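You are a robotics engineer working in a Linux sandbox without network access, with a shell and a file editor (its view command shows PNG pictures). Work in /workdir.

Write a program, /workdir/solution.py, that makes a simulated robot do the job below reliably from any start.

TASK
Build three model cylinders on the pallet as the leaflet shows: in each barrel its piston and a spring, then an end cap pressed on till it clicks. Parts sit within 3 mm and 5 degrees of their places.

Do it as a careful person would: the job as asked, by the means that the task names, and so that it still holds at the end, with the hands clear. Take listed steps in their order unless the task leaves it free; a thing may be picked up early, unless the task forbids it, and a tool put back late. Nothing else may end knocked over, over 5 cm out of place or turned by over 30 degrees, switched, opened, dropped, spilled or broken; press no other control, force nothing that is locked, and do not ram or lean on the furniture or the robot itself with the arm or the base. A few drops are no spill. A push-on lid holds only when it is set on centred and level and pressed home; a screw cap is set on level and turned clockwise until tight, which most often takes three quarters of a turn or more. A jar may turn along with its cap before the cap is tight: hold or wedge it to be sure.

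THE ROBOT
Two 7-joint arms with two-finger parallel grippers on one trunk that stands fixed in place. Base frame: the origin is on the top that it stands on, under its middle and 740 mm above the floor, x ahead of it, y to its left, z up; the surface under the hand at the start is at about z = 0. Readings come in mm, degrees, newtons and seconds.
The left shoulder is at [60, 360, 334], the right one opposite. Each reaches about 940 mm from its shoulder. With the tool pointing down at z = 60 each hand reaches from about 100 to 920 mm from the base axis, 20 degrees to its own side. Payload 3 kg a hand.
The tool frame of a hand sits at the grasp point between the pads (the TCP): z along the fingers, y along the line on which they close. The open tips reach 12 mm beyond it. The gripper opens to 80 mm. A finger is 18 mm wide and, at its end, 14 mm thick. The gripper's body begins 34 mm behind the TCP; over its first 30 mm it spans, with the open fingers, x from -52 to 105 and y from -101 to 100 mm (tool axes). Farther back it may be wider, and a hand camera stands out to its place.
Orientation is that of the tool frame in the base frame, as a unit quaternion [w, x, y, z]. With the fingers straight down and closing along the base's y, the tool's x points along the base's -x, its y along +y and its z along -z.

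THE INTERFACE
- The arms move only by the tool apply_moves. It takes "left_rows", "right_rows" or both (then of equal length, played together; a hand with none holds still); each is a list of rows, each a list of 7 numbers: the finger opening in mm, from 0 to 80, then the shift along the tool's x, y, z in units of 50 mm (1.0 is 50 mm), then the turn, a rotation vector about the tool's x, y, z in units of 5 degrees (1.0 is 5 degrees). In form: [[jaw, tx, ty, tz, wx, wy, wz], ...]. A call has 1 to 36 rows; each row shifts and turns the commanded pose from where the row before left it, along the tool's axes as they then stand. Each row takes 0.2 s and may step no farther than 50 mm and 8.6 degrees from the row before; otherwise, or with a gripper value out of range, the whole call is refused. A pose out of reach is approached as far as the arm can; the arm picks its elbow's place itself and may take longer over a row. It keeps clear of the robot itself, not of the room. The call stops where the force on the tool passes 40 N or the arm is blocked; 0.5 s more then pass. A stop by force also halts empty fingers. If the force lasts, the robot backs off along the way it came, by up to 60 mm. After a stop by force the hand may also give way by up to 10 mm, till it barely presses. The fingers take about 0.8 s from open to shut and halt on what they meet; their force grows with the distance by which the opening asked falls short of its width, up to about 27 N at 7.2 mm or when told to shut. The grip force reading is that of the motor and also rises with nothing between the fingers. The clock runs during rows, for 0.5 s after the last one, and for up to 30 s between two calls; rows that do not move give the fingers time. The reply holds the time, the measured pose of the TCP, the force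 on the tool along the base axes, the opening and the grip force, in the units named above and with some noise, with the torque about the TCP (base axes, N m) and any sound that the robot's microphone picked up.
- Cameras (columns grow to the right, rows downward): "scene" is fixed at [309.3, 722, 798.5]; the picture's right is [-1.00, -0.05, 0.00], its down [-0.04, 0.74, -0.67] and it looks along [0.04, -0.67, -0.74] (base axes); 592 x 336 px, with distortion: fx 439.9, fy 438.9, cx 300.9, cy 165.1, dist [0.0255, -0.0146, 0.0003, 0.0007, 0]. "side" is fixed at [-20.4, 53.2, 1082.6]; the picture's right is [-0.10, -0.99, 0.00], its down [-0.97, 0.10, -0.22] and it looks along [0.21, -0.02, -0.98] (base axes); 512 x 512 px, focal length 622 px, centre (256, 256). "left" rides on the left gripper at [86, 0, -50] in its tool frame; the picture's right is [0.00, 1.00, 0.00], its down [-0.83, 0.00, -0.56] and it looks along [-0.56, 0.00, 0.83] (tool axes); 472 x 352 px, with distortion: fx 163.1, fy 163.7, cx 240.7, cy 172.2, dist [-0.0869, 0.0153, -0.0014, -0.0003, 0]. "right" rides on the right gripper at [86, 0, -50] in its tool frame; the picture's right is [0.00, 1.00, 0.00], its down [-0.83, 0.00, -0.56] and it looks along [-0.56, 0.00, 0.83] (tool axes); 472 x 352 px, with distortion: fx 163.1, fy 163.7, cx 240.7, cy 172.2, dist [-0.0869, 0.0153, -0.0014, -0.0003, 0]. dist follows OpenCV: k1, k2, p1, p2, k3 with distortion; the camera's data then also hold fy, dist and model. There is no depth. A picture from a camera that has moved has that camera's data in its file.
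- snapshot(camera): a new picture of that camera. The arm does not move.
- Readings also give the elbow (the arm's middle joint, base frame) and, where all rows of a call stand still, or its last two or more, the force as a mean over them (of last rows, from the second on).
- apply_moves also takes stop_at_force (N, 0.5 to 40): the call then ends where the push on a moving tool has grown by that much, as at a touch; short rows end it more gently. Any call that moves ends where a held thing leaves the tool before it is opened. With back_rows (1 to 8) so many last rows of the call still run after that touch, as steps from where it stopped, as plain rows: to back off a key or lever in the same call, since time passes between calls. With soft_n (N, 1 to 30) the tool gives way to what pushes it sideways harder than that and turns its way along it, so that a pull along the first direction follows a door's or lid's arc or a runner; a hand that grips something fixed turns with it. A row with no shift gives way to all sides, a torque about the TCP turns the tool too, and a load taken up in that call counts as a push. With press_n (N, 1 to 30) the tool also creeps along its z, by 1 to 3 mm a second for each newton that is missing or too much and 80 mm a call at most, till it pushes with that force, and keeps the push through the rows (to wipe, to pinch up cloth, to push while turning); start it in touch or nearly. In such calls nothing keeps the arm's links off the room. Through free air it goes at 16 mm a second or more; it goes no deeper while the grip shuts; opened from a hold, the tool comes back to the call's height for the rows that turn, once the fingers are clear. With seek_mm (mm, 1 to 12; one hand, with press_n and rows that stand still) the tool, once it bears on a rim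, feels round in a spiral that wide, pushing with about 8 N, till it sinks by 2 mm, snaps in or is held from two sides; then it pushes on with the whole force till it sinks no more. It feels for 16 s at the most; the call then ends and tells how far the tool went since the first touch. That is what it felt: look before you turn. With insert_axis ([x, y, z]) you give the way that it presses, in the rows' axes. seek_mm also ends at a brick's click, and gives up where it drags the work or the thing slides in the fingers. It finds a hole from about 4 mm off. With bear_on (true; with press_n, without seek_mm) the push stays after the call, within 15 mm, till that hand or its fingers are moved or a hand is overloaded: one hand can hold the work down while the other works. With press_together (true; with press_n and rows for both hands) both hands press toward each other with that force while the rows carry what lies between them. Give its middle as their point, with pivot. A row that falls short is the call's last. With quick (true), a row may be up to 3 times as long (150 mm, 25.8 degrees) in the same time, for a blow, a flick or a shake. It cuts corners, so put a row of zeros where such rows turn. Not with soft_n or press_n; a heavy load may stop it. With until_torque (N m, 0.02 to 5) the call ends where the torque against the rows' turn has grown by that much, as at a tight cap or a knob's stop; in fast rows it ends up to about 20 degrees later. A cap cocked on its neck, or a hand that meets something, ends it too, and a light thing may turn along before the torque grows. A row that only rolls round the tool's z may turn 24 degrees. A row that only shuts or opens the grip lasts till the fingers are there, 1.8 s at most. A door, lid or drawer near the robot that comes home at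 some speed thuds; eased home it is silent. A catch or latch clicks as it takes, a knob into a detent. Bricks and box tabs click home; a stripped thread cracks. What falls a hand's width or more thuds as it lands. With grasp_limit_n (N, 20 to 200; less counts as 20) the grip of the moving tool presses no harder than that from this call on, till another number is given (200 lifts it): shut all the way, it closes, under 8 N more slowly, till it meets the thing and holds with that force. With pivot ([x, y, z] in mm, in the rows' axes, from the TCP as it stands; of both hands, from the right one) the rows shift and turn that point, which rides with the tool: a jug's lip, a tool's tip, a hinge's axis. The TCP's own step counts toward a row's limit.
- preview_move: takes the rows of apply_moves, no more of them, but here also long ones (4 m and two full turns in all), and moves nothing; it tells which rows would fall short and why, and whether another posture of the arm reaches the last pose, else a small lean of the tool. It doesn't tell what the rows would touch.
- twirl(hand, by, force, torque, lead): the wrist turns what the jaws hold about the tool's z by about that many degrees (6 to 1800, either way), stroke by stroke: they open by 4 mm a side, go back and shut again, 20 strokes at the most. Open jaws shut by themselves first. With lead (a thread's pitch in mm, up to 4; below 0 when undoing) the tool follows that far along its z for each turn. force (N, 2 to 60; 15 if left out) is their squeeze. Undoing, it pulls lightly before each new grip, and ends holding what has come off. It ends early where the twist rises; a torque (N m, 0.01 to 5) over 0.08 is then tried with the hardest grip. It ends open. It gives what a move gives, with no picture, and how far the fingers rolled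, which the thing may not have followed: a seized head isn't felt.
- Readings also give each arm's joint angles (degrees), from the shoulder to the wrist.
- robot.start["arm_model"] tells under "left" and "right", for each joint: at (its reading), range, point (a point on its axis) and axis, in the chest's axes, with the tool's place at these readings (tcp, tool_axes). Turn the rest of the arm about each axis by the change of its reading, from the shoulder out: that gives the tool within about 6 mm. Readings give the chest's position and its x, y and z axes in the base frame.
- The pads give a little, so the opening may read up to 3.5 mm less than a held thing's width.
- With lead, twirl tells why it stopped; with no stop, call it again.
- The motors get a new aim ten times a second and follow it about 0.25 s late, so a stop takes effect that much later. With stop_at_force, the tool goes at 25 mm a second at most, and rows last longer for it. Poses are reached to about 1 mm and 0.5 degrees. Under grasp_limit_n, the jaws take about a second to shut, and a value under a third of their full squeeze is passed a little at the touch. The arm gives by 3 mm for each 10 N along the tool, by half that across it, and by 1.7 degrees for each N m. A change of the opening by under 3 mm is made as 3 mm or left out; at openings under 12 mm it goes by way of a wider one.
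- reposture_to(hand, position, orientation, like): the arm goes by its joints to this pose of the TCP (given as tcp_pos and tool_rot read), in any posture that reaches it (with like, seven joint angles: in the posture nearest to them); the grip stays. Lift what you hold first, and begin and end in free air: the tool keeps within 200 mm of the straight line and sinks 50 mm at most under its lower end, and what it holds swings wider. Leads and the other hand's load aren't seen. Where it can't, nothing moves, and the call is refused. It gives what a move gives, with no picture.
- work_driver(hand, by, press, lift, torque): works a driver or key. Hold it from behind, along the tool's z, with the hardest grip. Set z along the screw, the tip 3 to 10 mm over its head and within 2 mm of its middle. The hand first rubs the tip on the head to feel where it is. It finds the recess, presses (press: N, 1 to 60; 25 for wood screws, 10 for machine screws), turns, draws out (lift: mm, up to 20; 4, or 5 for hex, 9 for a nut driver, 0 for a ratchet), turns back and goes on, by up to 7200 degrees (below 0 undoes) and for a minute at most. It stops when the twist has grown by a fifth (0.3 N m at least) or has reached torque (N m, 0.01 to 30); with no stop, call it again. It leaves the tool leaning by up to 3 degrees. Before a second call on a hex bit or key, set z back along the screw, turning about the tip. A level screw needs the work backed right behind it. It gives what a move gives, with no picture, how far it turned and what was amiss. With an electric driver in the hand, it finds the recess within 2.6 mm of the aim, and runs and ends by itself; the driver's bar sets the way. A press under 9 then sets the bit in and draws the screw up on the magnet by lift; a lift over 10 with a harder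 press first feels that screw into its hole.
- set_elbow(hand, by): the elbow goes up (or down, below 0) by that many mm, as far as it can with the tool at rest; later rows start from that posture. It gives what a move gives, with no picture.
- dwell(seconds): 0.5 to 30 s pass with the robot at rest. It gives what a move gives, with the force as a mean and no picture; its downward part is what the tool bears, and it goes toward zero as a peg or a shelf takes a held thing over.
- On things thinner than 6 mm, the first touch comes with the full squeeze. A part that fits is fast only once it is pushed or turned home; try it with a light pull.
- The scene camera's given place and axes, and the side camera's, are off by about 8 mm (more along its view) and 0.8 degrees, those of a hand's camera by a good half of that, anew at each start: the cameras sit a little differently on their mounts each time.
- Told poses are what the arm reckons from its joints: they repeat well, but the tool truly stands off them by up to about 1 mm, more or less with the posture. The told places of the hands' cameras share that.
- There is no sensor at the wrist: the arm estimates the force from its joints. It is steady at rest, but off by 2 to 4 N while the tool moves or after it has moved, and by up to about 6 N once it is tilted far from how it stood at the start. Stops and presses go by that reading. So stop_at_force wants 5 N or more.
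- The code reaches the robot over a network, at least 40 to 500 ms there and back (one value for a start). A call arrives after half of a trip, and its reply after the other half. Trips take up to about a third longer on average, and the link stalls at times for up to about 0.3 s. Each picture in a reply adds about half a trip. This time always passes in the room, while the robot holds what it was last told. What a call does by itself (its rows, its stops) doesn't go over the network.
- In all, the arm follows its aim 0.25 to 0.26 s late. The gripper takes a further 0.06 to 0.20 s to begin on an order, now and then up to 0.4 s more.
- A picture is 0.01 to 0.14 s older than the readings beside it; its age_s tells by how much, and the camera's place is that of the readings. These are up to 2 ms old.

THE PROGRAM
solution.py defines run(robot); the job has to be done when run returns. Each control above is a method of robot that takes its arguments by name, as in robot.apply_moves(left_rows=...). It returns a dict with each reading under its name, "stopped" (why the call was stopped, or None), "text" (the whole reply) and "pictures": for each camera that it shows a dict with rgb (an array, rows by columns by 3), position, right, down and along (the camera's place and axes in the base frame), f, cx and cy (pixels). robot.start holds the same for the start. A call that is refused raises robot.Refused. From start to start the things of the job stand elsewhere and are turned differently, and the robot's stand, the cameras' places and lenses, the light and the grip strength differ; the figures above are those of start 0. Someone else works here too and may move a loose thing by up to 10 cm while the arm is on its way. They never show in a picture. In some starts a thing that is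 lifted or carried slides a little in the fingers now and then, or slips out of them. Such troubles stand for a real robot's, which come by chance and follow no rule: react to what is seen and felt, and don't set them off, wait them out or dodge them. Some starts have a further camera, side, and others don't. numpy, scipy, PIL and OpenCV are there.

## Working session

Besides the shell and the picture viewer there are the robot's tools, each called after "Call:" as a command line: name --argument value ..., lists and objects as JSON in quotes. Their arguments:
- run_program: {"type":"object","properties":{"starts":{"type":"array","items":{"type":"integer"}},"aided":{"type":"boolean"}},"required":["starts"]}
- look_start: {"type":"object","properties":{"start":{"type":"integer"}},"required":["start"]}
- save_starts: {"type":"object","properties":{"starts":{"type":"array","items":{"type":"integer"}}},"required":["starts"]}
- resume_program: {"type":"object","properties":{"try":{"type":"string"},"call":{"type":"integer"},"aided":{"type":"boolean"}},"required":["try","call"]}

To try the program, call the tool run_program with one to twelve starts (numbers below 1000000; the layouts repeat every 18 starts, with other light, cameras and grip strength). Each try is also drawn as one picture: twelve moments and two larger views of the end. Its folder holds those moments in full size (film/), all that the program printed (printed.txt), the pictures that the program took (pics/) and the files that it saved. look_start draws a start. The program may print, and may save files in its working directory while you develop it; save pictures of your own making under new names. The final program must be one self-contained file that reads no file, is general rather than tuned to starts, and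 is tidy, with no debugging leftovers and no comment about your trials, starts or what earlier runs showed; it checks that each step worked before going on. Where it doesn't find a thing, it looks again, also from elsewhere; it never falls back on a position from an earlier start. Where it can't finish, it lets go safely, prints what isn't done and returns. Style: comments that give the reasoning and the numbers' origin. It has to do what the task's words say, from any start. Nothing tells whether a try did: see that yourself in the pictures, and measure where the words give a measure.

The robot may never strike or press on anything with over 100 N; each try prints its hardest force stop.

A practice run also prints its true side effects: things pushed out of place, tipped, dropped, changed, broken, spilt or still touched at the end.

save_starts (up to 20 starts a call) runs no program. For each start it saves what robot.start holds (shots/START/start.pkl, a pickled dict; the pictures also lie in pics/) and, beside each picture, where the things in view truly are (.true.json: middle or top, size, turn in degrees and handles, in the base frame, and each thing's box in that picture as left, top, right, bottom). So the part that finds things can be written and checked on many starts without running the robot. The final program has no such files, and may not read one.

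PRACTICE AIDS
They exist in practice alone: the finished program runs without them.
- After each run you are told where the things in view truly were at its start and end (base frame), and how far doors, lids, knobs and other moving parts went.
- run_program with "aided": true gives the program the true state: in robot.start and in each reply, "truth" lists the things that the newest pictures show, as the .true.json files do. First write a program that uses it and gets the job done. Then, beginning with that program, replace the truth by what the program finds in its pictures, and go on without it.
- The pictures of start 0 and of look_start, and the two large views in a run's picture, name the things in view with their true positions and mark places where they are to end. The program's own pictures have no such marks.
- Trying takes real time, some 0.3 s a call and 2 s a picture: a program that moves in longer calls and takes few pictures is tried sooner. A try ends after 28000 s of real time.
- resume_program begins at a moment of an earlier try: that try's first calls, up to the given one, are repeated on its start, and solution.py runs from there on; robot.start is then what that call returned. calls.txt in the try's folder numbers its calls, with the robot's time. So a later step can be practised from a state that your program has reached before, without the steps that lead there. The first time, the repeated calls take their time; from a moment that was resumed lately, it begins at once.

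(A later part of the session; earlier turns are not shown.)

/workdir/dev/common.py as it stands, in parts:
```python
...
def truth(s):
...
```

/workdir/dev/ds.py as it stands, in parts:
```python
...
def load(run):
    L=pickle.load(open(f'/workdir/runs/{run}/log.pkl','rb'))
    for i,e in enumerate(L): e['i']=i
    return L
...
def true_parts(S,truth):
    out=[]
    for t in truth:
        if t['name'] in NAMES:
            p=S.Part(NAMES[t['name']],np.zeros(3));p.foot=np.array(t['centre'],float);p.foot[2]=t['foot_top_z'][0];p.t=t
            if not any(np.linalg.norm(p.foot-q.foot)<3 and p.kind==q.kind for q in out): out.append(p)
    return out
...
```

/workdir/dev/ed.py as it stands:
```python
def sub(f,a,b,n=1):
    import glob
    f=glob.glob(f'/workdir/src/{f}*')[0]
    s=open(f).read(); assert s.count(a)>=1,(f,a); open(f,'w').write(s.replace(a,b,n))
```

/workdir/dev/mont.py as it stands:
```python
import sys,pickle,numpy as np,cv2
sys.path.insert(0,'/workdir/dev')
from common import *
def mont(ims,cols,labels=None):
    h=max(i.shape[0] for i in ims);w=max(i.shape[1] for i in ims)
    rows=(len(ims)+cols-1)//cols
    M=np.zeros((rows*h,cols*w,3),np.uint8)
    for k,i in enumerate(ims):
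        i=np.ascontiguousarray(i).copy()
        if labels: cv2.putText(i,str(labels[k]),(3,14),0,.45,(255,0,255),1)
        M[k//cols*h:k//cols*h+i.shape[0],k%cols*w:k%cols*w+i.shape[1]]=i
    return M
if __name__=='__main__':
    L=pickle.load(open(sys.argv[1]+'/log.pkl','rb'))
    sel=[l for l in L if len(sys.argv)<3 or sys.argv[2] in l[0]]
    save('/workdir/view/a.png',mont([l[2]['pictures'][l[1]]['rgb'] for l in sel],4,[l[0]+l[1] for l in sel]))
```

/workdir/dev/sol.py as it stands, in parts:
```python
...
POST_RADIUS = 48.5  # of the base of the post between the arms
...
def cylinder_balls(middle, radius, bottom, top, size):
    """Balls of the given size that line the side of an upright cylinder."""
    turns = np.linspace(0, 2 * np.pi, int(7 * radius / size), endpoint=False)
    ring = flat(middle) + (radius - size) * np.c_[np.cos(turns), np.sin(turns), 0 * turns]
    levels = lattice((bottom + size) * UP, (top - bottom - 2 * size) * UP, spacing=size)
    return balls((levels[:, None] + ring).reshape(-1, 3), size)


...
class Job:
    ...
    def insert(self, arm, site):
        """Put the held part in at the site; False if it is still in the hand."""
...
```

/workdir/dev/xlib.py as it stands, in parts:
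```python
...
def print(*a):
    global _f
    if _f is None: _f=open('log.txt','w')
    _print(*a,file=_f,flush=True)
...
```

```bash
cd /workdir && cat src/90_log.py src/93_exp.py src/94_drop.py src/95_slip.py dev/build.py dev/ed.py dev/R dev/L; cat dev/t_ring.py
```

```text
# ---- practice only: logging
import pickle, sys, time, traceback
np.set_printoptions(suppress=True, precision=1, linewidth=200)
LOG = []; _F = []; NCALL = [0]; TRUTH = [None]
NAMES = {'red cylinder barrel': 'red barrel', 'black cylinder barrel': 'black barrel', 'silver cylinder barrel': 'silver barrel', 'brass rod piston': 'brass piston', 'nylon rod piston': 'nylon piston', 'return spring': 'spring', 'cylinder end cap': 'cap'}
def note(*a):
    if not _F: _F.append(open('log.txt', 'w'))
    print(f'[{NCALL[0]}]', *[round(float(x), 2) if isinstance(x, float) else x for x in a], file=_F[0], flush=True)
def nearest(part, truth):
    T = [t for t in truth or [] if NAMES.get(t['name']) == part.kind]
    if not T: return 'no truth'
    t = min(T, key=lambda t: np.linalg.norm(part.middle - t['centre']))
    return f"err {part.middle - t['centre']} tilt {t['tilt']}"
class Spy:
    def __init__(s, robot): s._r = robot; s.start = robot.start; s.Refused = robot.Refused; s.truth = robot.start.get('truth')
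    def __getattr__(s, name):
        f = getattr(s._r, name)
        def call(**kw):
            try: r = f(**kw)
            except s.Refused as e: note('EVENT refused', name, e); raise
            NCALL[0] += 1
            if NCALL[0] > 2200: raise RuntimeError('call cap')
            if name == 'snapshot': s.truth = TRUTH[0] = r.get('truth')
            if name == 'preview_move':
                if 'fall short' in r['text']: note('  preview', r['text'][:150])
            elif name != 'snapshot':
                h = kw.get('hand') or ('left' if 'left_rows' in kw else 'right')
                heard = [l for l in r['text'].split('\n') if l.startswith('heard')]
                note('  ', name[:5], h[0], len(kw.get(h + '_rows', [])), r[h + '_tcp_pos'], 'F', r[h + '_force'], 'w', r[h + '_grip_width'], 'q', [int(q) for q in r[h + '_joint angles']], 't', r['time'], (r['stopped'] or '')[:110], heard or '')
                if heard and 'snap' not in heard[0] or r['stopped'] and 'as much as was asked' not in r['stopped']: note('EVENT', (r['stopped'] or '')[:90], heard)
                if name == 'reposture_to': note('EVENT reposture')
            return r
        return call
_vinit = View.__init__
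def vinit(v, picture, arm):
    _vinit(v, picture, arm); v.truth = arm.robot.truth
    f = sys._getframe(2); tag = f.f_code.co_name
    if tag in ('pictures', '<listcomp>'): tag = f.f_back.f_code.co_name
    pic = dict(picture); pic['rgb'] = cv2.imencode('.png', np.ascontiguousarray(pic['rgb'][..., ::-1]))[1]
    held = arm.held and (arm.held.kind, arm.held.foot, arm.held.axis)
    part = f.f_locals.get('part'); site = f.f_locals.get('site')
    LOG.append(dict(tag=tag, call=NCALL[0], arm=arm.name, pic=pic, pos=arm.pos, rot=arm.rot, width=arm.read('grip_width'), truth=v.truth, held=held, fix=arm.lens_fix.copy(),
                    part=part and (part.kind, part.foot.copy(), part.axis.copy()), site=site and (site.offset, [(p.kind, p.foot.copy()) for p in site.parts])))
    v.index = len(LOG) - 1
    note('   look', v.index, tag)
View.__init__ = vinit
def wrap(owner, name, before=None, after=None):
    f = owner[name] if isinstance(owner, dict) else getattr(owner, name)
    static = not isinstance(owner, dict) and isinstance(owner.__dict__[name], staticmethod)
    def g(*a):
        if before: before(*a)
        r = f(*a)
        if after: after(r, *a)
        return r
    if isinstance(owner, dict): owner[name] = g
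    else: setattr(owner, name, staticmethod(g) if static else g)
G = globals()
def searched(r, j):
    truth = [t for e in LOG[-40:] for t in e['truth'] or []]
    errs = [(round(float(min([np.linalg.norm(p.middle - t['centre']) for t in truth if NAMES.get(t['name']) == p.kind], default=99)), 1), p.kind) for p in j.room.loose]
    note('STEP found', len(j.room.loose), 'view', len(LOG), 'worst', sorted(errs)[-1:], 'missing', dict(j.unfound), 'strays', [(p.kind, p.middle, p.axis) for p in j.room.loose if not p.standing or p.lowest > 5])
wrap(Job, 'search', before=lambda j: note('STEP search from view', len(LOG)), after=searched)
wrap(G, 'recognise', after=lambda r, v, g, room, c: note('STEP examine', g.kind, g.middle, g.axis, 'views', v and v[0].index, len(v), '->', *((r.middle, r.axis, float(close_merit(v, r)), nearest(r, [t for w in v for t in w.truth or []])) if r else ('refuted', nearest(g, [t for w in v for t in w.truth or []])))))
wrap(G, 'fit_camera', after=lambda r, v, p: note('STEP camera', len(v), r[0], r[1].origin, 'share', float(r[2])))
wrap(G, 'find_leaflet', after=lambda r, v: note('STEP leaflet', r and (r.origin, round(float(r.yaw), 1))))
wrap(G, 'sight_part', after=lambda r, v, p: note(*(('  sight', p.kind, r.foot, 'moved', r.foot - p.foot, nearest(r, v[-1].truth)) if r else ('EVENT unseen', p.kind, p.middle, nearest(p, v[-1].truth)))))
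def held_after(r, v, h):
    note('EVENT slid' if abs(r.foot[2] - h.foot[2]) > 1 or r.axis @ h.axis < 0.999 else '  held', h.kind, r.foot - h.foot, r.axis, nearest(r.moved(v.tool_rot, v.tool_pos), v.truth))
wrap(G, 'sight_held', after=held_after)
wrap(G, 'shows_seated', after=lambda r, v, p: note('STEP seated' if r else 'EVENT not seated', p.kind, float(seated_score(v, p)), nearest(p, v.truth)))
wrap(Job, 'pick', before=lambda j, a, p, pose: note('STEP pick', p.kind, p.middle, p.axis if not p.standing else '', a.name, int(pose.yaw), pose.pitch))
wrap(Job, 'put_down', before=lambda j, a, s: note('STEP put_down', a.held.kind, float(a.upright_pitch)))
wrap(Job, 'release', before=lambda j, a, s: note('STEP release pitch', float(a.pose.pitch), a.pos) if a.pos[2] < 60 else 0)
wrap(Job, 'lower', after=lambda r, a, s, e: note('  lowered' if r else 'EVENT missed', s.kind, a.carried().foot))
def cap_note(r, j, a, s, p):
    T = LOG[-1]['truth'] or []; pal = [t['centre'] for t in T if 'pallet' in t['name']]
    c = pal and np.array(pal[0][:2]) + s.offset
    note('STEP cap off', np.round(r[1][:2], 2).tolist(), 'true', len(pal) and [(t['name'][-3:], (t['centre'][:2] - c).tolist()) for t in T if np.linalg.norm(t['centre'][:2] - c) < 6])
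wrap(Job, 'sight_cap', after=cap_note)
wrap(Job, 'close', after=lambda r, j, s: note('STEP clicked' if s.clicked else 'EVENT no click'))
wrap(Job, 'seek_dropped', before=lambda j, s: note('EVENT lost', s.wanted))
def recover_note(p):
    if sys.exc_info()[0] not in (None, Lost): note('EVENT hindered', [f'{f.name}:{f.lineno}' for f in traceback.extract_tb(sys.exc_info()[2]) if f.name != 'g'])
    else: note('EVENT recover')
wrap(Pilot, 'recover', before=recover_note)
_run = run
def run(robot):
    t = time.time()
    try: _run(Spy(robot))
    except Exception:
        note('EVENT crash', traceback.format_exc()); print(traceback.format_exc()[-150:])
    finally:
        pickle.dump(LOG, open('log.pkl', 'wb')); note('STEP real', time.time() - t, 'cpu', time.process_time())
def _probe(robot):
    job = Job(robot); job.survey()
    L, R = job.arms
    job.pilot.use(R); job.pilot.withdraw(R)
    job.room.loose = []
    R.follow([Pose(np.array([420., -130, 420]), 0., 0.)]); R.open_to(31)
    L.follow([job.pilot.ready_pose(L)], step=48)
    out = []
    def shot(tag):
        L.look(); LOG[-1]['tag'] = tag; LOG[-1]['other'] = (R.pos, R.rot)
        LOG[-1]['scene'] = robot.snapshot(camera='scene')['pictures']['scene']
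    for yaw, target in ((0., (0, 0, 0)), (60., (0, 0, 0))):
        R.follow([Pose(np.array([420., -130, 420]), yaw, 0.)])
        cam = R.pos + R.rot @ [70, 0, -70]
        for d, dz, pitch, ly in ((260, 0, -40, -90), (200, -10, -40, -90), (170, -20, -35, -75), (200, -60, -55, -90)):
            pose = aimed(cam + turn_by(UP * ly) @ [-d, 0, dz], ly, pitch)
            gap = clearance(pose, 0, balls(np.vstack([lattice(lo, *np.diag(hi - lo), spacing=12) for lo, hi in hand_boxes(31)]) @ R.rot.T + R.pos, 5))
            ok = gap >= 14 and L.allows([pose]); note('STEP try', d, float(gap), ok)
            if ok:
                L.jaw = 0.; L.follow([pose]); shot('hand')
        L.follow([aimed(cam + [0, 300, 0], -90, -40)])
_run = _probe
def _drops(robot):
    job = Job(robot); job.survey(); room = job.room; pilot = job.pilot
    rng = np.random.default_rng(int(abs(robot.start['left_tcp_pos'][0]) * 10)); dropped = []
    def refresh():
        for t in robot.truth or []:
            if t['name'] in NAMES and not any(np.linalg.norm(p.middle - t['centre']) < 12 for p in room.loose):
                p = Part(NAMES[t['name']], np.zeros(3), UP.copy() if t['tilt'] < 20 or t['tilt'] > 160 else np.array([1., 0, 0])); p.foot = np.array(t['centre']) - p.axis * p.height / 2
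                room.loose.append(p); dropped.append(p)
    def drop(part):
        flip = part.shape in (CAP, BARREL) and rng.random() < 0.7
        for style in ([Style((-29,))] if flip else []) + [STRAIGHT, LEANING]:
            for arm, _, pose in job.planner.grasps([part], sorted(job.arms, key=lambda a: a.parked), style)[:3]:
                pilot.use(arm); arm.jaw = opening(part, pose)
                if not pilot.way(arm, pose.backed(70), pose, room.risen(pose, 150)): continue
                job.pick(arm, part, pose)
                if not arm.held: return
                spots = job.planner.free_spots(arm, [arm]); rng.shuffle(spots)
                for spot in spots[:30]:
                    goal = Pose(spot + UP * (100 if flip else 130), rng.uniform(-180, 180), rng.uniform(60, 80) if flip else rng.uniform(-20, 40))
                    if clearance(goal, 60, room.obstacles(), arm.held) > 10 and room.strain(arm, goal) < 0.5 and pilot.travel(arm, goal): break
                arm.held = None; arm.open_to(60); arm.follow([arm.pose.at_height(220)]); arm.follow([arm.pose._replace(pitch=15)]); arm.look(); refresh()
                return
    for part in sorted(room.loose, key=lambda p: -p.foot[1]):
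        if part in room.loose: job.attempt(drop, part)
    room.loose = []; views = []
    for P in (SWEEP, SECOND_SWEEP):
        for arm in pilot.in_turn():
            for pose in sweep_poses(arm, P, 290):
                if pilot.travel(arm, pose): arm.look(); LOG[-1]['tag'] = 'sweep1' if P is SWEEP else 'sweep2'; refresh()
    def close(arm, part):
        for pose in poses_round(arm, part.middle + 10 * UP)[:6]:
            if room.strain(arm, pose) < 1 and pilot.travel(arm, pose): arm.look(); LOG[-1].update(tag='round', part=(part.kind, part.middle))
        pilot.overhead(arm, part.middle, Pose(part.middle, arm.azimuth(part.middle) * 0.7, 0.), (75, 110, 150)); arm.look(); LOG[-1].update(tag='over', part=(part.kind, part.middle))
    for arm in pilot.in_turn():
        for part in list(room.loose):
            best = min(job.arms, key=lambda a: abs(a.radius(part.middle) - 480))
            if best is arm and part.middle[2] > 0: job.attempt(close, arm, part)
_run = _drops
# ---- practice only: let go of the held part on the way, to try the recovery
_play = Arm.play; RNG = []; DROPS = [0]
def play(arm, rows, **options):
    if not RNG: RNG.append(np.random.default_rng(int(arm.robot.start['pictures']['scene']['rgb'].sum())))
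    rng = RNG[0]
    if arm.held and not options and len(rows) > 2 and DROPS[0] < 4 and rng.random() < (0.2 if len(rows) > 6 else 0.05):
        DROPS[0] += 1
        k = int(rng.integers(1, len(rows))); held = arm.held
        jaw = held.shape.width + 12
        opened = [[jaw, *row[1:]] for row in rows[k:k + 2]]
        arm.held = None
        _play(arm, rows[:k] + opened + [[jaw, 0, 0, 0, 0, 0, 0]] * 2)
        note('EVENT DROPPED', held.kind, arm.pos)
        raise Lost
    return _play(arm, rows, **options)
Arm.play = play
import sys,glob
parts=sorted(f for f in glob.glob('/workdir/src/*.py') if not f.split('/')[-1].startswith('9'))
src=''.join(open(f).read() for f in parts)
open('/workdir/dev/sol.py','w').write(src)
for extra in sys.argv[1:]:
    if extra!='-': src+='\n'+open(f'/workdir/src/{extra}.py').read()
if sys.argv[1:]: open('/workdir/solution.py','w').write(src.rstrip()+'\n')
def sub(f,a,b,n=1):
    import glob
    f=glob.glob(f'/workdir/src/{f}*')[0]
    s=open(f).read(); assert s.count(a)>=1,(f,a); open(f,'w').write(s.replace(a,b,n))
#!/bin/bash
for d in /workdir/runs/$1_*; do echo == $(basename $d); head -5 $d/printed.txt; grep -E 'EVENT|STEP (put_down|real|examine)' $d/log.txt | sed 's/stopped in row/STOP/; s/the commanded pose is now the//' | cut -c1-${2:-170}; echo "snaps at release: $(grep 'heard: snap' $d/log.txt | awk '$4==1' | wc -l)"; done
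#!/bin/bash
# L rundir from to [width]
awk -F'[][]' -v a=$2 -v b=$3 '$2>=a && $2<=b' /workdir/runs/$1/log.txt | grep -v " look " | sed 's/stopped in row/STOP/; s/ (left hand)//; s/ (right hand)//; s/the force on the tool changed by as much as was asked.*/touch/; s/ hand would fall short//; s/   apply//; s/, / /g' | cut -c1-${4:-150}
"""which places round the post / the feet get a grasp"""
from plan_test import *
where,s=sys.argv[1],int(sys.argv[2]);sel=sys.argv[3].split(',') if len(sys.argv)>3 else None
j=setup(s);room=j.room;j.planner.hemmed_in=lambda:[]
for site in room.sites:
    for k in range(3): site.parts.append(site.seated(room.pallet))
centre,phis=(np.zeros(3),range(-120,121,20)) if where=='post' else (np.array([60,-360.,0]),range(-100,121,20))
def place(kind,att,phi,gap):
    d=turn_by(UP*phi)[:,0];axis=UP if att=='up' else resting_axes(SHAPE_OF[kind],[phi+{'tan':90,'obl':45,'out':0,'in':180}[att]])[1]
    for r in np.arange(50,200,1.):
        p=Part(kind,centre+d*r,axis).resting_at(centre+d*r);o=room.robot
        if (cdist(o[:,:3],p.hull())-o[:,3:]).min()>gap-1.5: return p
print(' '*22,*[f'{p:>7}' for p in phis]);t=time.time()
for kind,att in(('spring','up'),('spring','tan'),('spring','obl'),('cap','up'),('cap','tan'),('red barrel','up'),('red barrel','tan'),('brass piston','up'),('brass piston','tan'),('brass piston','in'),('brass piston','out')):
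    if sel and f'{kind[-3:]}{att}' not in sel: continue
    for gap in(0,15,35):
        row=[]
        for phi in phis:
            p=place(kind,att,phi,gap);room.loose=[p];site=Site((-29,53),(kind,))
            j.planner.builders=lambda site:[]
            k,g=next(((k,g[0]) for k,g in enumerate(j.planner.grasp_groups(site)) if g),(None,None))
            row.append('-' if k is None else f'{k}{g.arm.name[0]}{g.pose.pitch}')
        print(f'{kind[-6:]} {att} {gap}'.ljust(22),*[f'{c:>7}' for c in row],round(time.time()-t),flush=True)
        if '-' not in row: break
```

```bash
cd /workdir && cat dev/common.py dev/ds.py dev/pp.py dev/plan_test.py; ls runs | tail -20; ls runs/028_start73 runs/028_start73/pics | head -30; tail -5 runs/028_start73/calls.txt
```

```text
import json,pickle,numpy as np,cv2
def truth(s):
    out={}
    for c in ['scene','side','left','right']:
        try: d=json.load(open(f'/workdir/shots/{s}/pics/000_{c}.true.json'))
        except FileNotFoundError: continue
        for t in d['things']:
            k=(t['name'],tuple(t['centre']))
            out.setdefault(k,dict(t,cams=[]))['cams'].append(c)
    return list(out.values())
def start(s): return pickle.load(open(f'/workdir/shots/{s}/start.pkl','rb'))
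def save(name,rgb): cv2.imwrite(name,np.ascontiguousarray(rgb[...,::-1]))
def up(im,k): return cv2.resize(im,None,fx=k,fy=k,interpolation=cv2.INTER_CUBIC)
def proj(cam,P):
    P=np.asarray(P,float)-np.asarray(cam['position'])
    x=P@np.asarray(cam['right']);y=P@np.asarray(cam['down']);z=P@np.asarray(cam['along'])
    x=x/z;y=y/z
    k1,k2,p1,p2,k3=cam.get('dist',[0]*5)
    r2=x*x+y*y;g=1+r2*(k1+r2*(k2+r2*k3))
    xd=x*g+2*p1*x*y+p2*(r2+2*x*x);yd=y*g+p1*(r2+2*y*y)+2*p2*x*y
    return np.stack([cam['f']*xd+cam['cx'],cam.get('fy',cam['f'])*yd+cam['cy']],-1)
import sys,pickle,numpy as np,cv2
sys.path.insert(0,'/workdir/dev')
from common import *
from mont import mont
def load(run):
    L=pickle.load(open(f'/workdir/runs/{run}/log.pkl','rb'))
    for i,e in enumerate(L): e['i']=i
    return L
def rgb(e):
    r=e['pic']['rgb']
    return r if r.ndim==3 else cv2.imdecode(r,1)[...,::-1].copy()
def pic(e): return dict(e['pic'],rgb=rgb(e))
if __name__=='__main__':
    L=load(sys.argv[1]);sel=sys.argv[2]
    if sel[0].isdigit():
        idx=[]
        for s in sel.split(','):
            a=s.split('-');idx+=list(range(int(a[0]),int(a[-1])+1))
        S=[L[i] for i in idx]
    else: S=[e for e in L if sel in e['tag']]
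    k=float(sys.argv[4]) if len(sys.argv)>4 else 1
    save('/workdir/view/a.png',mont([up(rgb(e),k) for e in S[:16]],int(sys.argv[3]) if len(sys.argv)>3 else 4,[f"{e['i']} {e['tag']} {e['arm'][0]}" for e in S]))
class FakeArm:
    def __init__(s,name): s.name=name;s.lens_fix=np.zeros(6);s.side=1 if name=='left' else -1
    def read(s,w): return s.width
def views(L,S,arms=None,sel=lambda e:True):
    arms=arms or {n:FakeArm(n) for n in('left','right')};out=[]
    for e in L:
        if not sel(e): continue
        a=arms[e['arm']];a.pos=e['pos'];a.rot=e['rot'];a.width=e['width']
        v=S.View(pic(e),a);v.e=e;v.truth=e['truth'];out.append(v)
    return out,arms
RUNS=[f'012_start{i}' for i in(1,2,3,4,5,6,7,8,9,10,11,13)]
np.set_printoptions(suppress=True,precision=2,linewidth=200)
def thing(L,name): return [t for e in L for t in e['truth'] if name in t['name']][0]
def draw(v,strokes,k=3,box=None,col=(255,0,255),im=None):
    if im is None: im=up(np.clip(v.rgb,0,255).astype(np.uint8),k)
    for p in v.project(strokes[:,0]):
        c=tuple(((p+.5)*k-.5).round().astype(int).tolist());cv2.circle(im,c,1 if k>2 else 0,col if v.shows(p[None])[0] else (0,255,255),-1)
    return im
NAMES = {'red cylinder barrel': 'red barrel', 'black cylinder barrel': 'black barrel', 'silver cylinder barrel': 'silver barrel', 'brass rod piston': 'brass piston', 'nylon rod piston': 'nylon piston', 'return spring': 'spring', 'cylinder end cap': 'cap'}
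def true_parts(S,truth):
    out=[]
    for t in truth:
        if t['name'] in NAMES:
            p=S.Part(NAMES[t['name']],np.zeros(3));p.foot=np.array(t['centre'],float);p.foot[2]=t['foot_top_z'][0];p.t=t
            if not any(np.linalg.norm(p.foot-q.foot)<3 and p.kind==q.kind for q in out): out.append(p)
    return out
def prepared(S,r,sel=lambda e:True):
    FIX=pickle.load(open('/workdir/dev/fix.pkl','rb'))
    L=load(r);arms={n:FakeArm(n) for n in('left','right')}
    for n,a in arms.items(): a.lens_fix=FIX[r][n][0];a.pallet=S.Frame(*FIX[r][n][1])
    return L,arms
# montage of the program's own pictures: pp.py run idx,idx cols scale
import sys,glob,json,numpy as np,cv2
sys.path.insert(0,'/workdir/dev')
from common import *
from mont import mont
run,sel=sys.argv[1:3];cols=int(sys.argv[3]) if len(sys.argv)>3 else 3;k=float(sys.argv[4]) if len(sys.argv)>4 else 1
F=sorted(glob.glob(f'/workdir/runs/{run}/pics/*.png'));S=[]
for s in sel.split(','):
    a=s.split('-');S+=[f for f in F if int(a[0])<=int(f.split('/')[-1].split('_')[0])<=int(a[-1])]
L=[]
for f in S:
    j=json.load(open(f[:-3]+'json'));L.append(f.split('/')[-1][:-4]+' '+str([int(x) for x in j['position']]))
save('/workdir/view/a.png',mont([up(cv2.imread(f)[...,::-1].copy(),k) for f in S],cols,L));print(L)
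import sys,time;sys.path.insert(0,'/workdir/dev')
from ds import *
from sol import *
import sol as S
PAL={1:(240,80),6:(240,-20),**{k:(290,-20) for k in(12,13,15,16)},**{k:(290,130) for k in(9,11,14,17)}}
def setup(s):
    class R: start=start(s)
    j=Job(R);T=truth(s)
    pal=Frame(np.array([*PAL.get(s,(290,30)),0.]),0.)
    l=[t for t in T if t['name']=='leaflet'][0];yaw=l.get('yaw',l.get('turn'))+90
    j.room.furnish(pal,Frame(flat(l['centre'])-turn_by(UP*yaw)@[97,0,0],yaw));j.room.loose=true_parts(S,T)
    for a in j.arms: a.pallet=pal
    return j
if __name__=='__main__':
  for s in map(int,sys.argv[1:]):
    j=setup(s);t=time.time();out=[]
    if s==0:
        for a in j.arms:
            for nm,P,h in(('ov',OVERVIEW,360),('sw',SWEEP,290),('sw',SWEEP,240),('sw2',SECOND_SWEEP,290),('sw2',SECOND_SWEEP,240)):
                print(a.name,nm,h,[(round(j.room.strain(a,p),1),round(clearance(p,80,j.room.obstacles()))) for p in sweep_poses(a,P,h)])
    for layer in range(4):
        for site in j.room.sites:
            for k,gs in enumerate(j.planner.grasp_groups(site)):
                if gs: break
            if not gs: out.append('NONE '+site.wanted)
            else:
                g=gs[0];j.room.loose.remove(g.part)
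                out.append(f"{''.join(b.name[0] for b in j.planner.builders(site))}:{g.arm.name[0]}{g.pose.yaw:.0f}"+(f'/{g.pose.pitch}' if g.pose.pitch else '')+(f'RELAY{g.part.foot[:2]}' if k>4 else ''))
            site.parts.append(site.seated(j.room.pallet))
    print(s,' '.join(out),round(time.time()-t,1))
026_start61
026_start71
027_start1002
027_start54321
027_start62
027_start63
027_start64
027_start65
028_start72
028_start73
028_start74
028_start75
028_start76
028_start77
028_start78
028_start79
028_start80
029_start2
030_start8
031_start8
runs/028_start73:
calls.txt
film
film.png
pics
printed.txt
solution.py

runs/028_start73/pics:
000_left.json
000_left.png
000_right.json
000_right.png
000_scene.json
000_scene.png
000_side.json
000_side.png
009_left.json
009_left.png
013_left.json
013_left.png
017_left.json
017_left.png
025_right.json
025_right.png
029_right.json
029_right.png
032_right.json
032_right.png
036_right.json
845 1107.9 s set_elbow
846 1108.0 s preview_move
847 1112.6 s apply_moves
848 1117.8 s reposture_to
849 1120.2 s apply_moves
```

```bash
cd /workdir && cat > /tmp/e.py <<'E'
import sys;sys.path.insert(0,'dev')
from ed import sub
sub('40','''             ((0, -22, -110), (88, 22, -40)),           # camera
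             ((0, -22, -110), (106, 22, -56)),
             ((0, -22, -110), (118, 22, -68)),
''','''             ((0, -22, -110), (114, 22, -66)),          # camera, on its stalk
             ((76, -22, -110), (107, 22, -56)),
             ((86, -22, -110), (100, 22, -49)),
''')
sub('40','''    found = [cylinder_balls((0, 0), POST_RADIUS, -6, 62, 6), cylinder_balls((0, 0), 35, 50, 96, 10),
''','''    found = [cylinder_balls((0, 0), POST_RADIUS, -6, 62, 6),
             cylinder_balls((0, 0), 35, 50, 96, 10),
''')
E
python3 /tmp/e.py; python3 dev/build.py; cat dev/t_post2.py | head -40; cat runs/028_start73/pics/009_left.json; awk '{print $4}' runs/028_start73/calls.txt | sort | uniq -c; ls runs/028_start73/pics/*.png | sed 's/.*\///; s/.png//' | tr '\n' ' '; cd dev; timeout 500 python3 t_ring.py post 6 ingup,ingtan
```

```text
from ds import *
import sol as S
L=load('030_start8')
V,arms=views(L,S)
for v in V: v.arm.lens_fix=v.e['fix'] if v.e['tag']=='post' else v.arm.lens_fix
def circ(r,z,c=(0,0)): a=np.linspace(0,2*np.pi,90);return np.c_[c[0]+r*np.cos(a),c[1]+r*np.sin(a),0*a+z]
def box(x0,x1,y,z0,z1):
    P=[]
    for z in(z0,z1):
        c=[(x0,-y,z),(x1,-y,z),(x1,y,z),(x0,y,z)]
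        for a,b in zip(c,c[1:]): P.append(np.linspace(a,b,25))
    return np.vstack(P)
R,H,X,Y,Z0,Z1=map(float,sys.argv[1:7])
ims=[]
for i in eval(sys.argv[7]):
    v=V[i];k=4;im=up((255*(np.clip(v.rgb,0,255)/255)**.55).astype(np.uint8),k)
    for P,c in((circ(R,0),(255,0,0)),(circ(R,H),(255,255,0)),(box(0,X,Y,Z0,Z1),(0,255,0))):
        for p in v.project(P): cv2.circle(im,tuple(((p+.5)*k-.5).round().astype(int).tolist()),1,c,-1)
    c=(v.project(np.array([20,0,45.]))*k).astype(int);x0=int(np.clip(c[0]-250,0,im.shape[1]-500));y0=int(np.clip(c[1]-200,0,im.shape[0]-400))
    ims.append(im[y0:y0+400,x0:x0+500])
save('../view/a.png',mont(ims,3,eval(sys.argv[7])))
print([(v.e['i'],v.eye.round().tolist()) for v in V if v.shows(v.project(np.array([60,0,90.]))[None])[0]])
{"position": [385.4, 379.7, 360.0], "right": [0.0013, 1.0, 0.0012], "down": [0.9447, -0.0016, 0.3281], "along": [0.3281, 0.0007, -0.9447], "f": 163.1, "cx": 240.7, "cy": 172.2, "fy": 163.7, "dist": [-0.0869, 0.0153, -0.0014, -0.0003, 0], "model": "radial", "age_s": 0.035}    358 apply_moves
    285 preview_move
      1 reposture_to
     12 set_elbow
    193 snapshot
000_left 000_right 000_scene 000_side 009_left 013_left 017_left 025_right 029_right 032_right 036_right 039_right 043_right 046_right 050_right 053_right 056_right 066_left 069_left 073_left 076_left 080_left 083_left 086_left 090_left 094_left 097_left 101_left 104_left 108_left 111_left 115_left 123_right 127_right 130_right 134_right 137_right 140_right 144_right 147_right 152_right 155_right 157_right 164_right 167_right 178_right 188_left 191_left 193_left 199_left 203_left 213_left 218_left 221_left 223_left 229_left 232_left 240_left 249_right 252_right 254_right 261_right 264_right 273_right 282_left 286_left 288_left 295_left 298_left 309_left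 348_right 351_right 358_right 361_right 371_right 375_right 378_right 380_right 387_right 390_right 398_right 422_left 425_left 427_left 434_left 437_left 443_left 453_left 456_left 468_left 471_left 474_left 478_left 481_left 484_left 487_left 490_left 497_right 501_right 505_right 509_right 512_right 515_right 518_right 521_right 525_right 528_right 531_right 534_right 537_right 540_right 543_right 551_left 554_left 557_left 560_left 563_left 566_left 569_left 574_left 577_left 583_left 586_left 589_left 592_left 595_left 598_left 601_left 604_left 612_right 615_right 618_right 621_right 624_right 627_right 630_right 633_right 637_right 640_right 643_right 646_right 649_right 652_right 655_right 662_left 666_left 669_left 672_left 675_left 678_left 681_left 688_left 691_left 694_left 697_left 700_left 703_left 706_left 709_left 716_right 719_right 722_right 726_right 729_right 732_right 735_right 738_right 741_right 744_right 747_right 750_right 753_right 757_right 760_right 767_left 770_left 773_left 776_left 779_left 782_left 791_right 794_right 796_right 802_right 805_right 813_right 817_right 828_right 838_right 842_right 845_right 853_right 857_right 866_right 871_right 885_right 899_right                           -120    -100     -80     -60     -40     -20       0      20      40      60      80     100     120
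spring up 0              20l48   34l48  34l-29   34l48   20l48       -       -       -   34r48   20r53  34r-29   34r48   20r48 259
spring up 15            15l-29  15l-29  15l-22  15l-29   19l42   19l42       -       -   17r48  15r-29  15r-22  15r-29  15r-29 343
spring up 35            14l-15  14l-15  14l-15  14l-15  15l-29   33r36       -       -  15r-22  14r-15  14r-15  14r-15  14r-15 419
```

```bash
cd /workdir/dev && cat t_cover.py; python3 - <<'E'
from plan_test import *
for s in range(18):
    T=truth(s);P=true_parts(S,T)
    d=sorted((round(np.linalg.norm(p.foot[:2])),p.kind,p.foot[:2].round().tolist()) for p in P)[:2]
    f=sorted((round(min(np.linalg.norm(p.foot[:2]-[60,y]) for y in(-360,360))),p.kind,p.foot[:2].round().tolist()) for p in P)[:2]
    print(s,len(P),d,f)
E
```

```text
"""which share of fallen / moved parts gets a grasp"""
from plan_test import *
mode,seed,count=sys.argv[1],int(sys.argv[2]),int(sys.argv[3])
rng=np.random.default_rng(seed);J={s:setup(s) for s in range(18)};L0={s:list(J[s].room.loose) for s in J}
def pallet_gap(room,p):
    h=(p.hull()-room.pallet.origin);d=np.minimum(np.linalg.norm(np.maximum(np.abs(h[:,:2])-[55,80],0),axis=1)+100*(h[:,2]<14),np.linalg.norm(np.maximum(np.abs(h[:,:2])-[50,100],0),axis=1))
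    return d.min()
def fits(room,p):
    h=p.hull()
    if pallet_gap(room,p)<0.5: return False
    if min(np.linalg.norm(h[:,:2]-c,axis=1).min()-r for c,r in(((60,360),72),((60,-360),72),((0,0),48)))<0: return False
    o=room.things();return (cdist(o[:,:3],h)-o[:,3:]).min()>1 and p.middle[0]>-30
res=[];t0=time.time()
while len(res)<count:
    s=int(rng.integers(18));j=J[s];room=j.room;room.loose=list(L0[s]);n=int(rng.integers(12))
    for site in room.sites: site.parts=[]
    for k in range(n+1):
        site=room.sites[k%3];c=[p for p in room.loose if p.kind==site.wanted];part=c[rng.integers(len(c))];room.loose.remove(part)
        if k<n: site.parts.append(site.seated(room.pallet))
    a=rng.uniform(0,2*np.pi);d=np.array([np.cos(a),np.sin(a),0])
    if mode=='move': spot=flat(part.foot)+d*rng.uniform(50,100);axis=UP
    else:
        u=np.clip(rng.uniform(-.4,1.2),0,1);spot=flat(part.foot)*(1-u)+u*flat(site.seated(room.pallet).foot)
        axis=resting_axes(part.shape,[rng.uniform(0,360)])[1]
        if rng.random()>{BARREL:.5,PISTON:.85,SPRING:.15,CAP:.15}[part.shape]: axis=UP;spot+=d*rng.uniform(0,60)
        else: spot+=d*rng.uniform(20,200 if part.shape is not PISTON else 100)
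    p=Part(part.kind,spot,axis).resting_at(spot)
    if not fits(room,p): continue
    room.loose=[q for q in room.loose if q.kind!=p.kind]+[p]
    if (cdist(room.obstacles(but=[p])[len(room.robot):][:,:2],[spot[:2]]).min()>110 and min(a.radius(spot) for a in j.arms)>260 and np.linalg.norm(spot)>220): res.append(-1);continue
    j.planner.hemmed_in=lambda:[]
    k=next((k for k,g in enumerate(j.planner.grasp_groups(site)) if g),None);res.append(k)
    if k is None:
        o=room.things(but=[p])
        print(s,n,p.kind,p.middle.round(),p.axis.round(1),'rel pallet',(p.middle-room.pallet.origin)[:2].round(),'gap',round(pallet_gap(room,p)),'thing',round((cdist(o[:,:3],p.hull())-o[:,3:]).min()),flush=True)
        pickle.dump((s,p.kind,p.foot,p.axis,[(q.kind,q.foot) for q in room.loose[:-1]],n),open('/workdir/dev/hard.pkl','ab'))
print(mode,Counter(res),round(time.time()-t0))
0 12 [(162, 'silver barrel', [130.0, -97.0]), (171, 'brass piston', [152.0, 79.0])] [(200, 'brass piston', [147.0, -180.0]), (234, 'spring', [273.0, 263.0])]
1 12 [(115, 'cap', [104.0, -48.0]), (170, 'nylon piston', [163.0, -48.0])] [(144, 'spring', [172.0, -269.0]), (168, 'brass piston', [140.0, 212.0])]
2 12 [(241, 'cap', [140.0, 196.0]), (285, 'nylon piston', [143.0, -246.0])] [(115, 'cap', [174.0, 377.0]), (141, 'nylon piston', [143.0, -246.0])]
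3 12 [(106, 'nylon piston', [94.0, 50.0]), (331, 'brass piston', [300.0, -140.0])] [(248, 'spring', [303.0, 312.0]), (254, 'spring', [295.0, 263.0])]
4 12 [(259, 'spring', [211.0, 151.0]), (324, 'nylon piston', [198.0, -257.0])] [(154, 'spring', [208.0, 318.0]), (172, 'nylon piston', [198.0, -257.0])]
5 12 [(96, 'brass piston', [77.0, 58.0]), (201, 'silver barrel', [168.0, -111.0])] [(158, 'cap', [201.0, 289.0]), (187, 'spring', [161.0, -203.0])]
6 12 [(167, 'black barrel', [129.0, -106.0]), (171, 'brass piston', [40.0, -166.0])] [(195, 'brass piston', [40.0, -166.0]), (204, 'red barrel', [92.0, 159.0])]
7 12 [(191, 'silver barrel', [186.0, -45.0]), (226, 'brass piston', [196.0, -112.0])] [(151, 'cap', [211.0, 371.0]), (168, 'cap', [216.0, 297.0])]
8 12 [(202, 'black barrel', [169.0, -110.0]), (294, 'brass piston', [231.0, 182.0])] [(186, 'cap', [223.0, 270.0]), (227, 'silver barrel', [284.0, -323.0])]
9 12 [(194, 'spring', [188.0, 49.0]), (266, 'spring', [173.0, 202.0])] [(194, 'spring', [173.0, 202.0]), (226, 'silver barrel', [236.0, -218.0])]
10 12 [(147, 'red barrel', [119.0, 86.0]), (311, 'brass piston', [272.0, -150.0])] [(131, 'spring', [189.0, -340.0]), (204, 'spring', [264.0, 351.0])]
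11 12 [(180, 'nylon piston', [179.0, 15.0]), (192, 'spring', [181.0, -65.0])] [(157, 'brass piston', [203.0, 295.0]), (188, 'black barrel', [157.0, -199.0])]
12 12 [(143, 'cap', [116.0, -83.0]), (157, 'brass piston', [155.0, 25.0])] [(172, 'cap', [162.0, 222.0]), (233, 'spring', [244.0, 217.0])]
13 12 [(124, 'brass piston', [119.0, -36.0]), (214, 'spring', [189.0, -100.0])] [(138, 'cap', [197.0, -374.0]), (157, 'spring', [119.0, 215.0])]
14 12 [(163, 'red barrel', [139.0, 86.0]), (210, 'spring', [102.0, 183.0])] [(141, 'black barrel', [95.0, -223.0]), (166, 'spring', [219.0, 311.0])]
15 12 [(148, 'brass piston', [148.0, 5.0]), (229, 'spring', [207.0, 99.0])] [(162, 'black barrel', [184.0, -256.0]), (172, 'spring', [219.0, 425.0])]
16 12 [(185, 'brass piston', [181.0, 36.0]), (244, 'brass piston', [200.0, -139.0])] [(171, 'cap', [151.0, 215.0]), (217, 'silver barrel', [275.0, -331.0])]
17 12 [(225, 'spring', [206.0, 90.0]), (312, 'black barrel', [298.0, -91.0])] [(278, 'spring', [337.0, 382.0]), (295, 'cap', [283.0, 553.0])]
```

```bash
cd /workdir && python3 dev/pp.py 028_start73 490,487,525,528,551,577 3 1.3
```

```text
['490_left [230, 59, 290]', '487_left [220, 48, 289]', '525_right [429, -559, 290]', '528_right [199, -559, 292]', '551_left [430, 560, 289]', '577_left [268, 25, 194]']
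```

View /workdir/view/a.png

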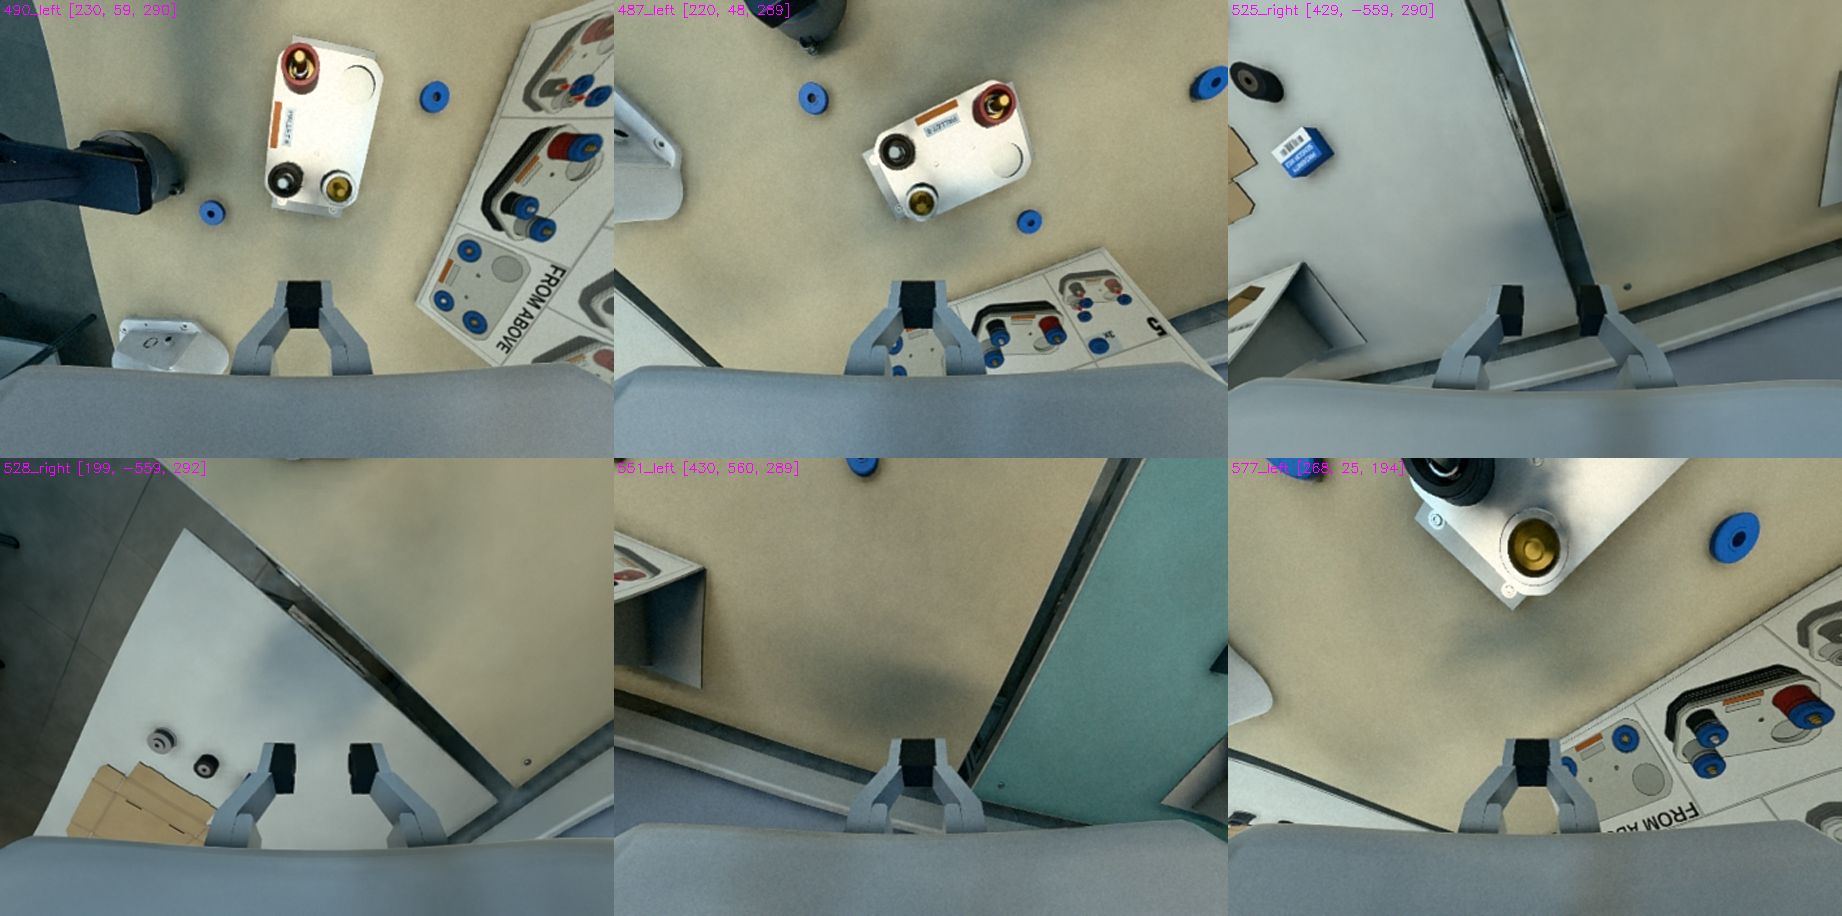

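```bash
cd /workdir/dev && (timeout 3000 python3 t_cover.py move 1 300 > /tmp/cov_move.txt 2>&1 &) ; cd /workdir; python3 - <<'E'
import glob,json
for f in sorted(glob.glob('runs/028_start73/pics/*.json')):
    j=json.load(open(f));n=int(f.split('/')[-1][:3])
    if 440<n<625: print(f.split('/')[-1][:-5],[int(x) for x in j['position']],end='; ')
E
```

```text
443_left [211, 25, 185]; 453_left [211, -160, 113]; 456_left [208, -171, 65]; 468_left [386, 419, 289]; 471_left [290, 440, 290]; 474_left [260, 519, 290]; 478_left [259, 230, 291]; 481_left [385, 220, 290]; 484_left [384, 19, 290]; 487_left [220, 48, 289]; 490_left [230, 59, 290]; 497_right [384, -420, 291]; 501_right [288, -439, 292]; 505_right [259, -519, 291]; 509_right [260, -230, 290]; 512_right [384, -220, 290]; 515_right [385, -18, 291]; 518_right [219, -50, 290]; 521_right [229, -59, 291]; 525_right [429, -559, 290]; 528_right [199, -559, 292]; 531_right [330, -329, 292]; 534_right [439, -289, 291]; 537_right [299, -131, 291]; 540_right [229, -199, 291]; 543_right [169, 0, 290]; 551_left [430, 560, 289]; 554_left [200, 558, 290]; 557_left [330, 329, 290]; 560_left [440, 289, 290]; 563_left [299, 130, 289]; 566_left [230, 199, 289]; 569_left [170, -1, 289]; 574_left [270, 27, 165]; 577_left [268, 25, 194]; 583_left [385, 419, 290]; 586_left [289, 439, 289]; 589_left [260, 519, 291]; 592_left [259, 229, 290]; 595_left [386, 220, 290]; 598_left [383, 18, 289]; 601_left [222, 50, 291]; 604_left [229, 60, 290]; 612_right [384, -420, 291]; 615_right [288, -439, 291]; 618_right [259, -519, 291]; 621_right [260, -230, 291]; 624_right [385, -219, 291]; 
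```

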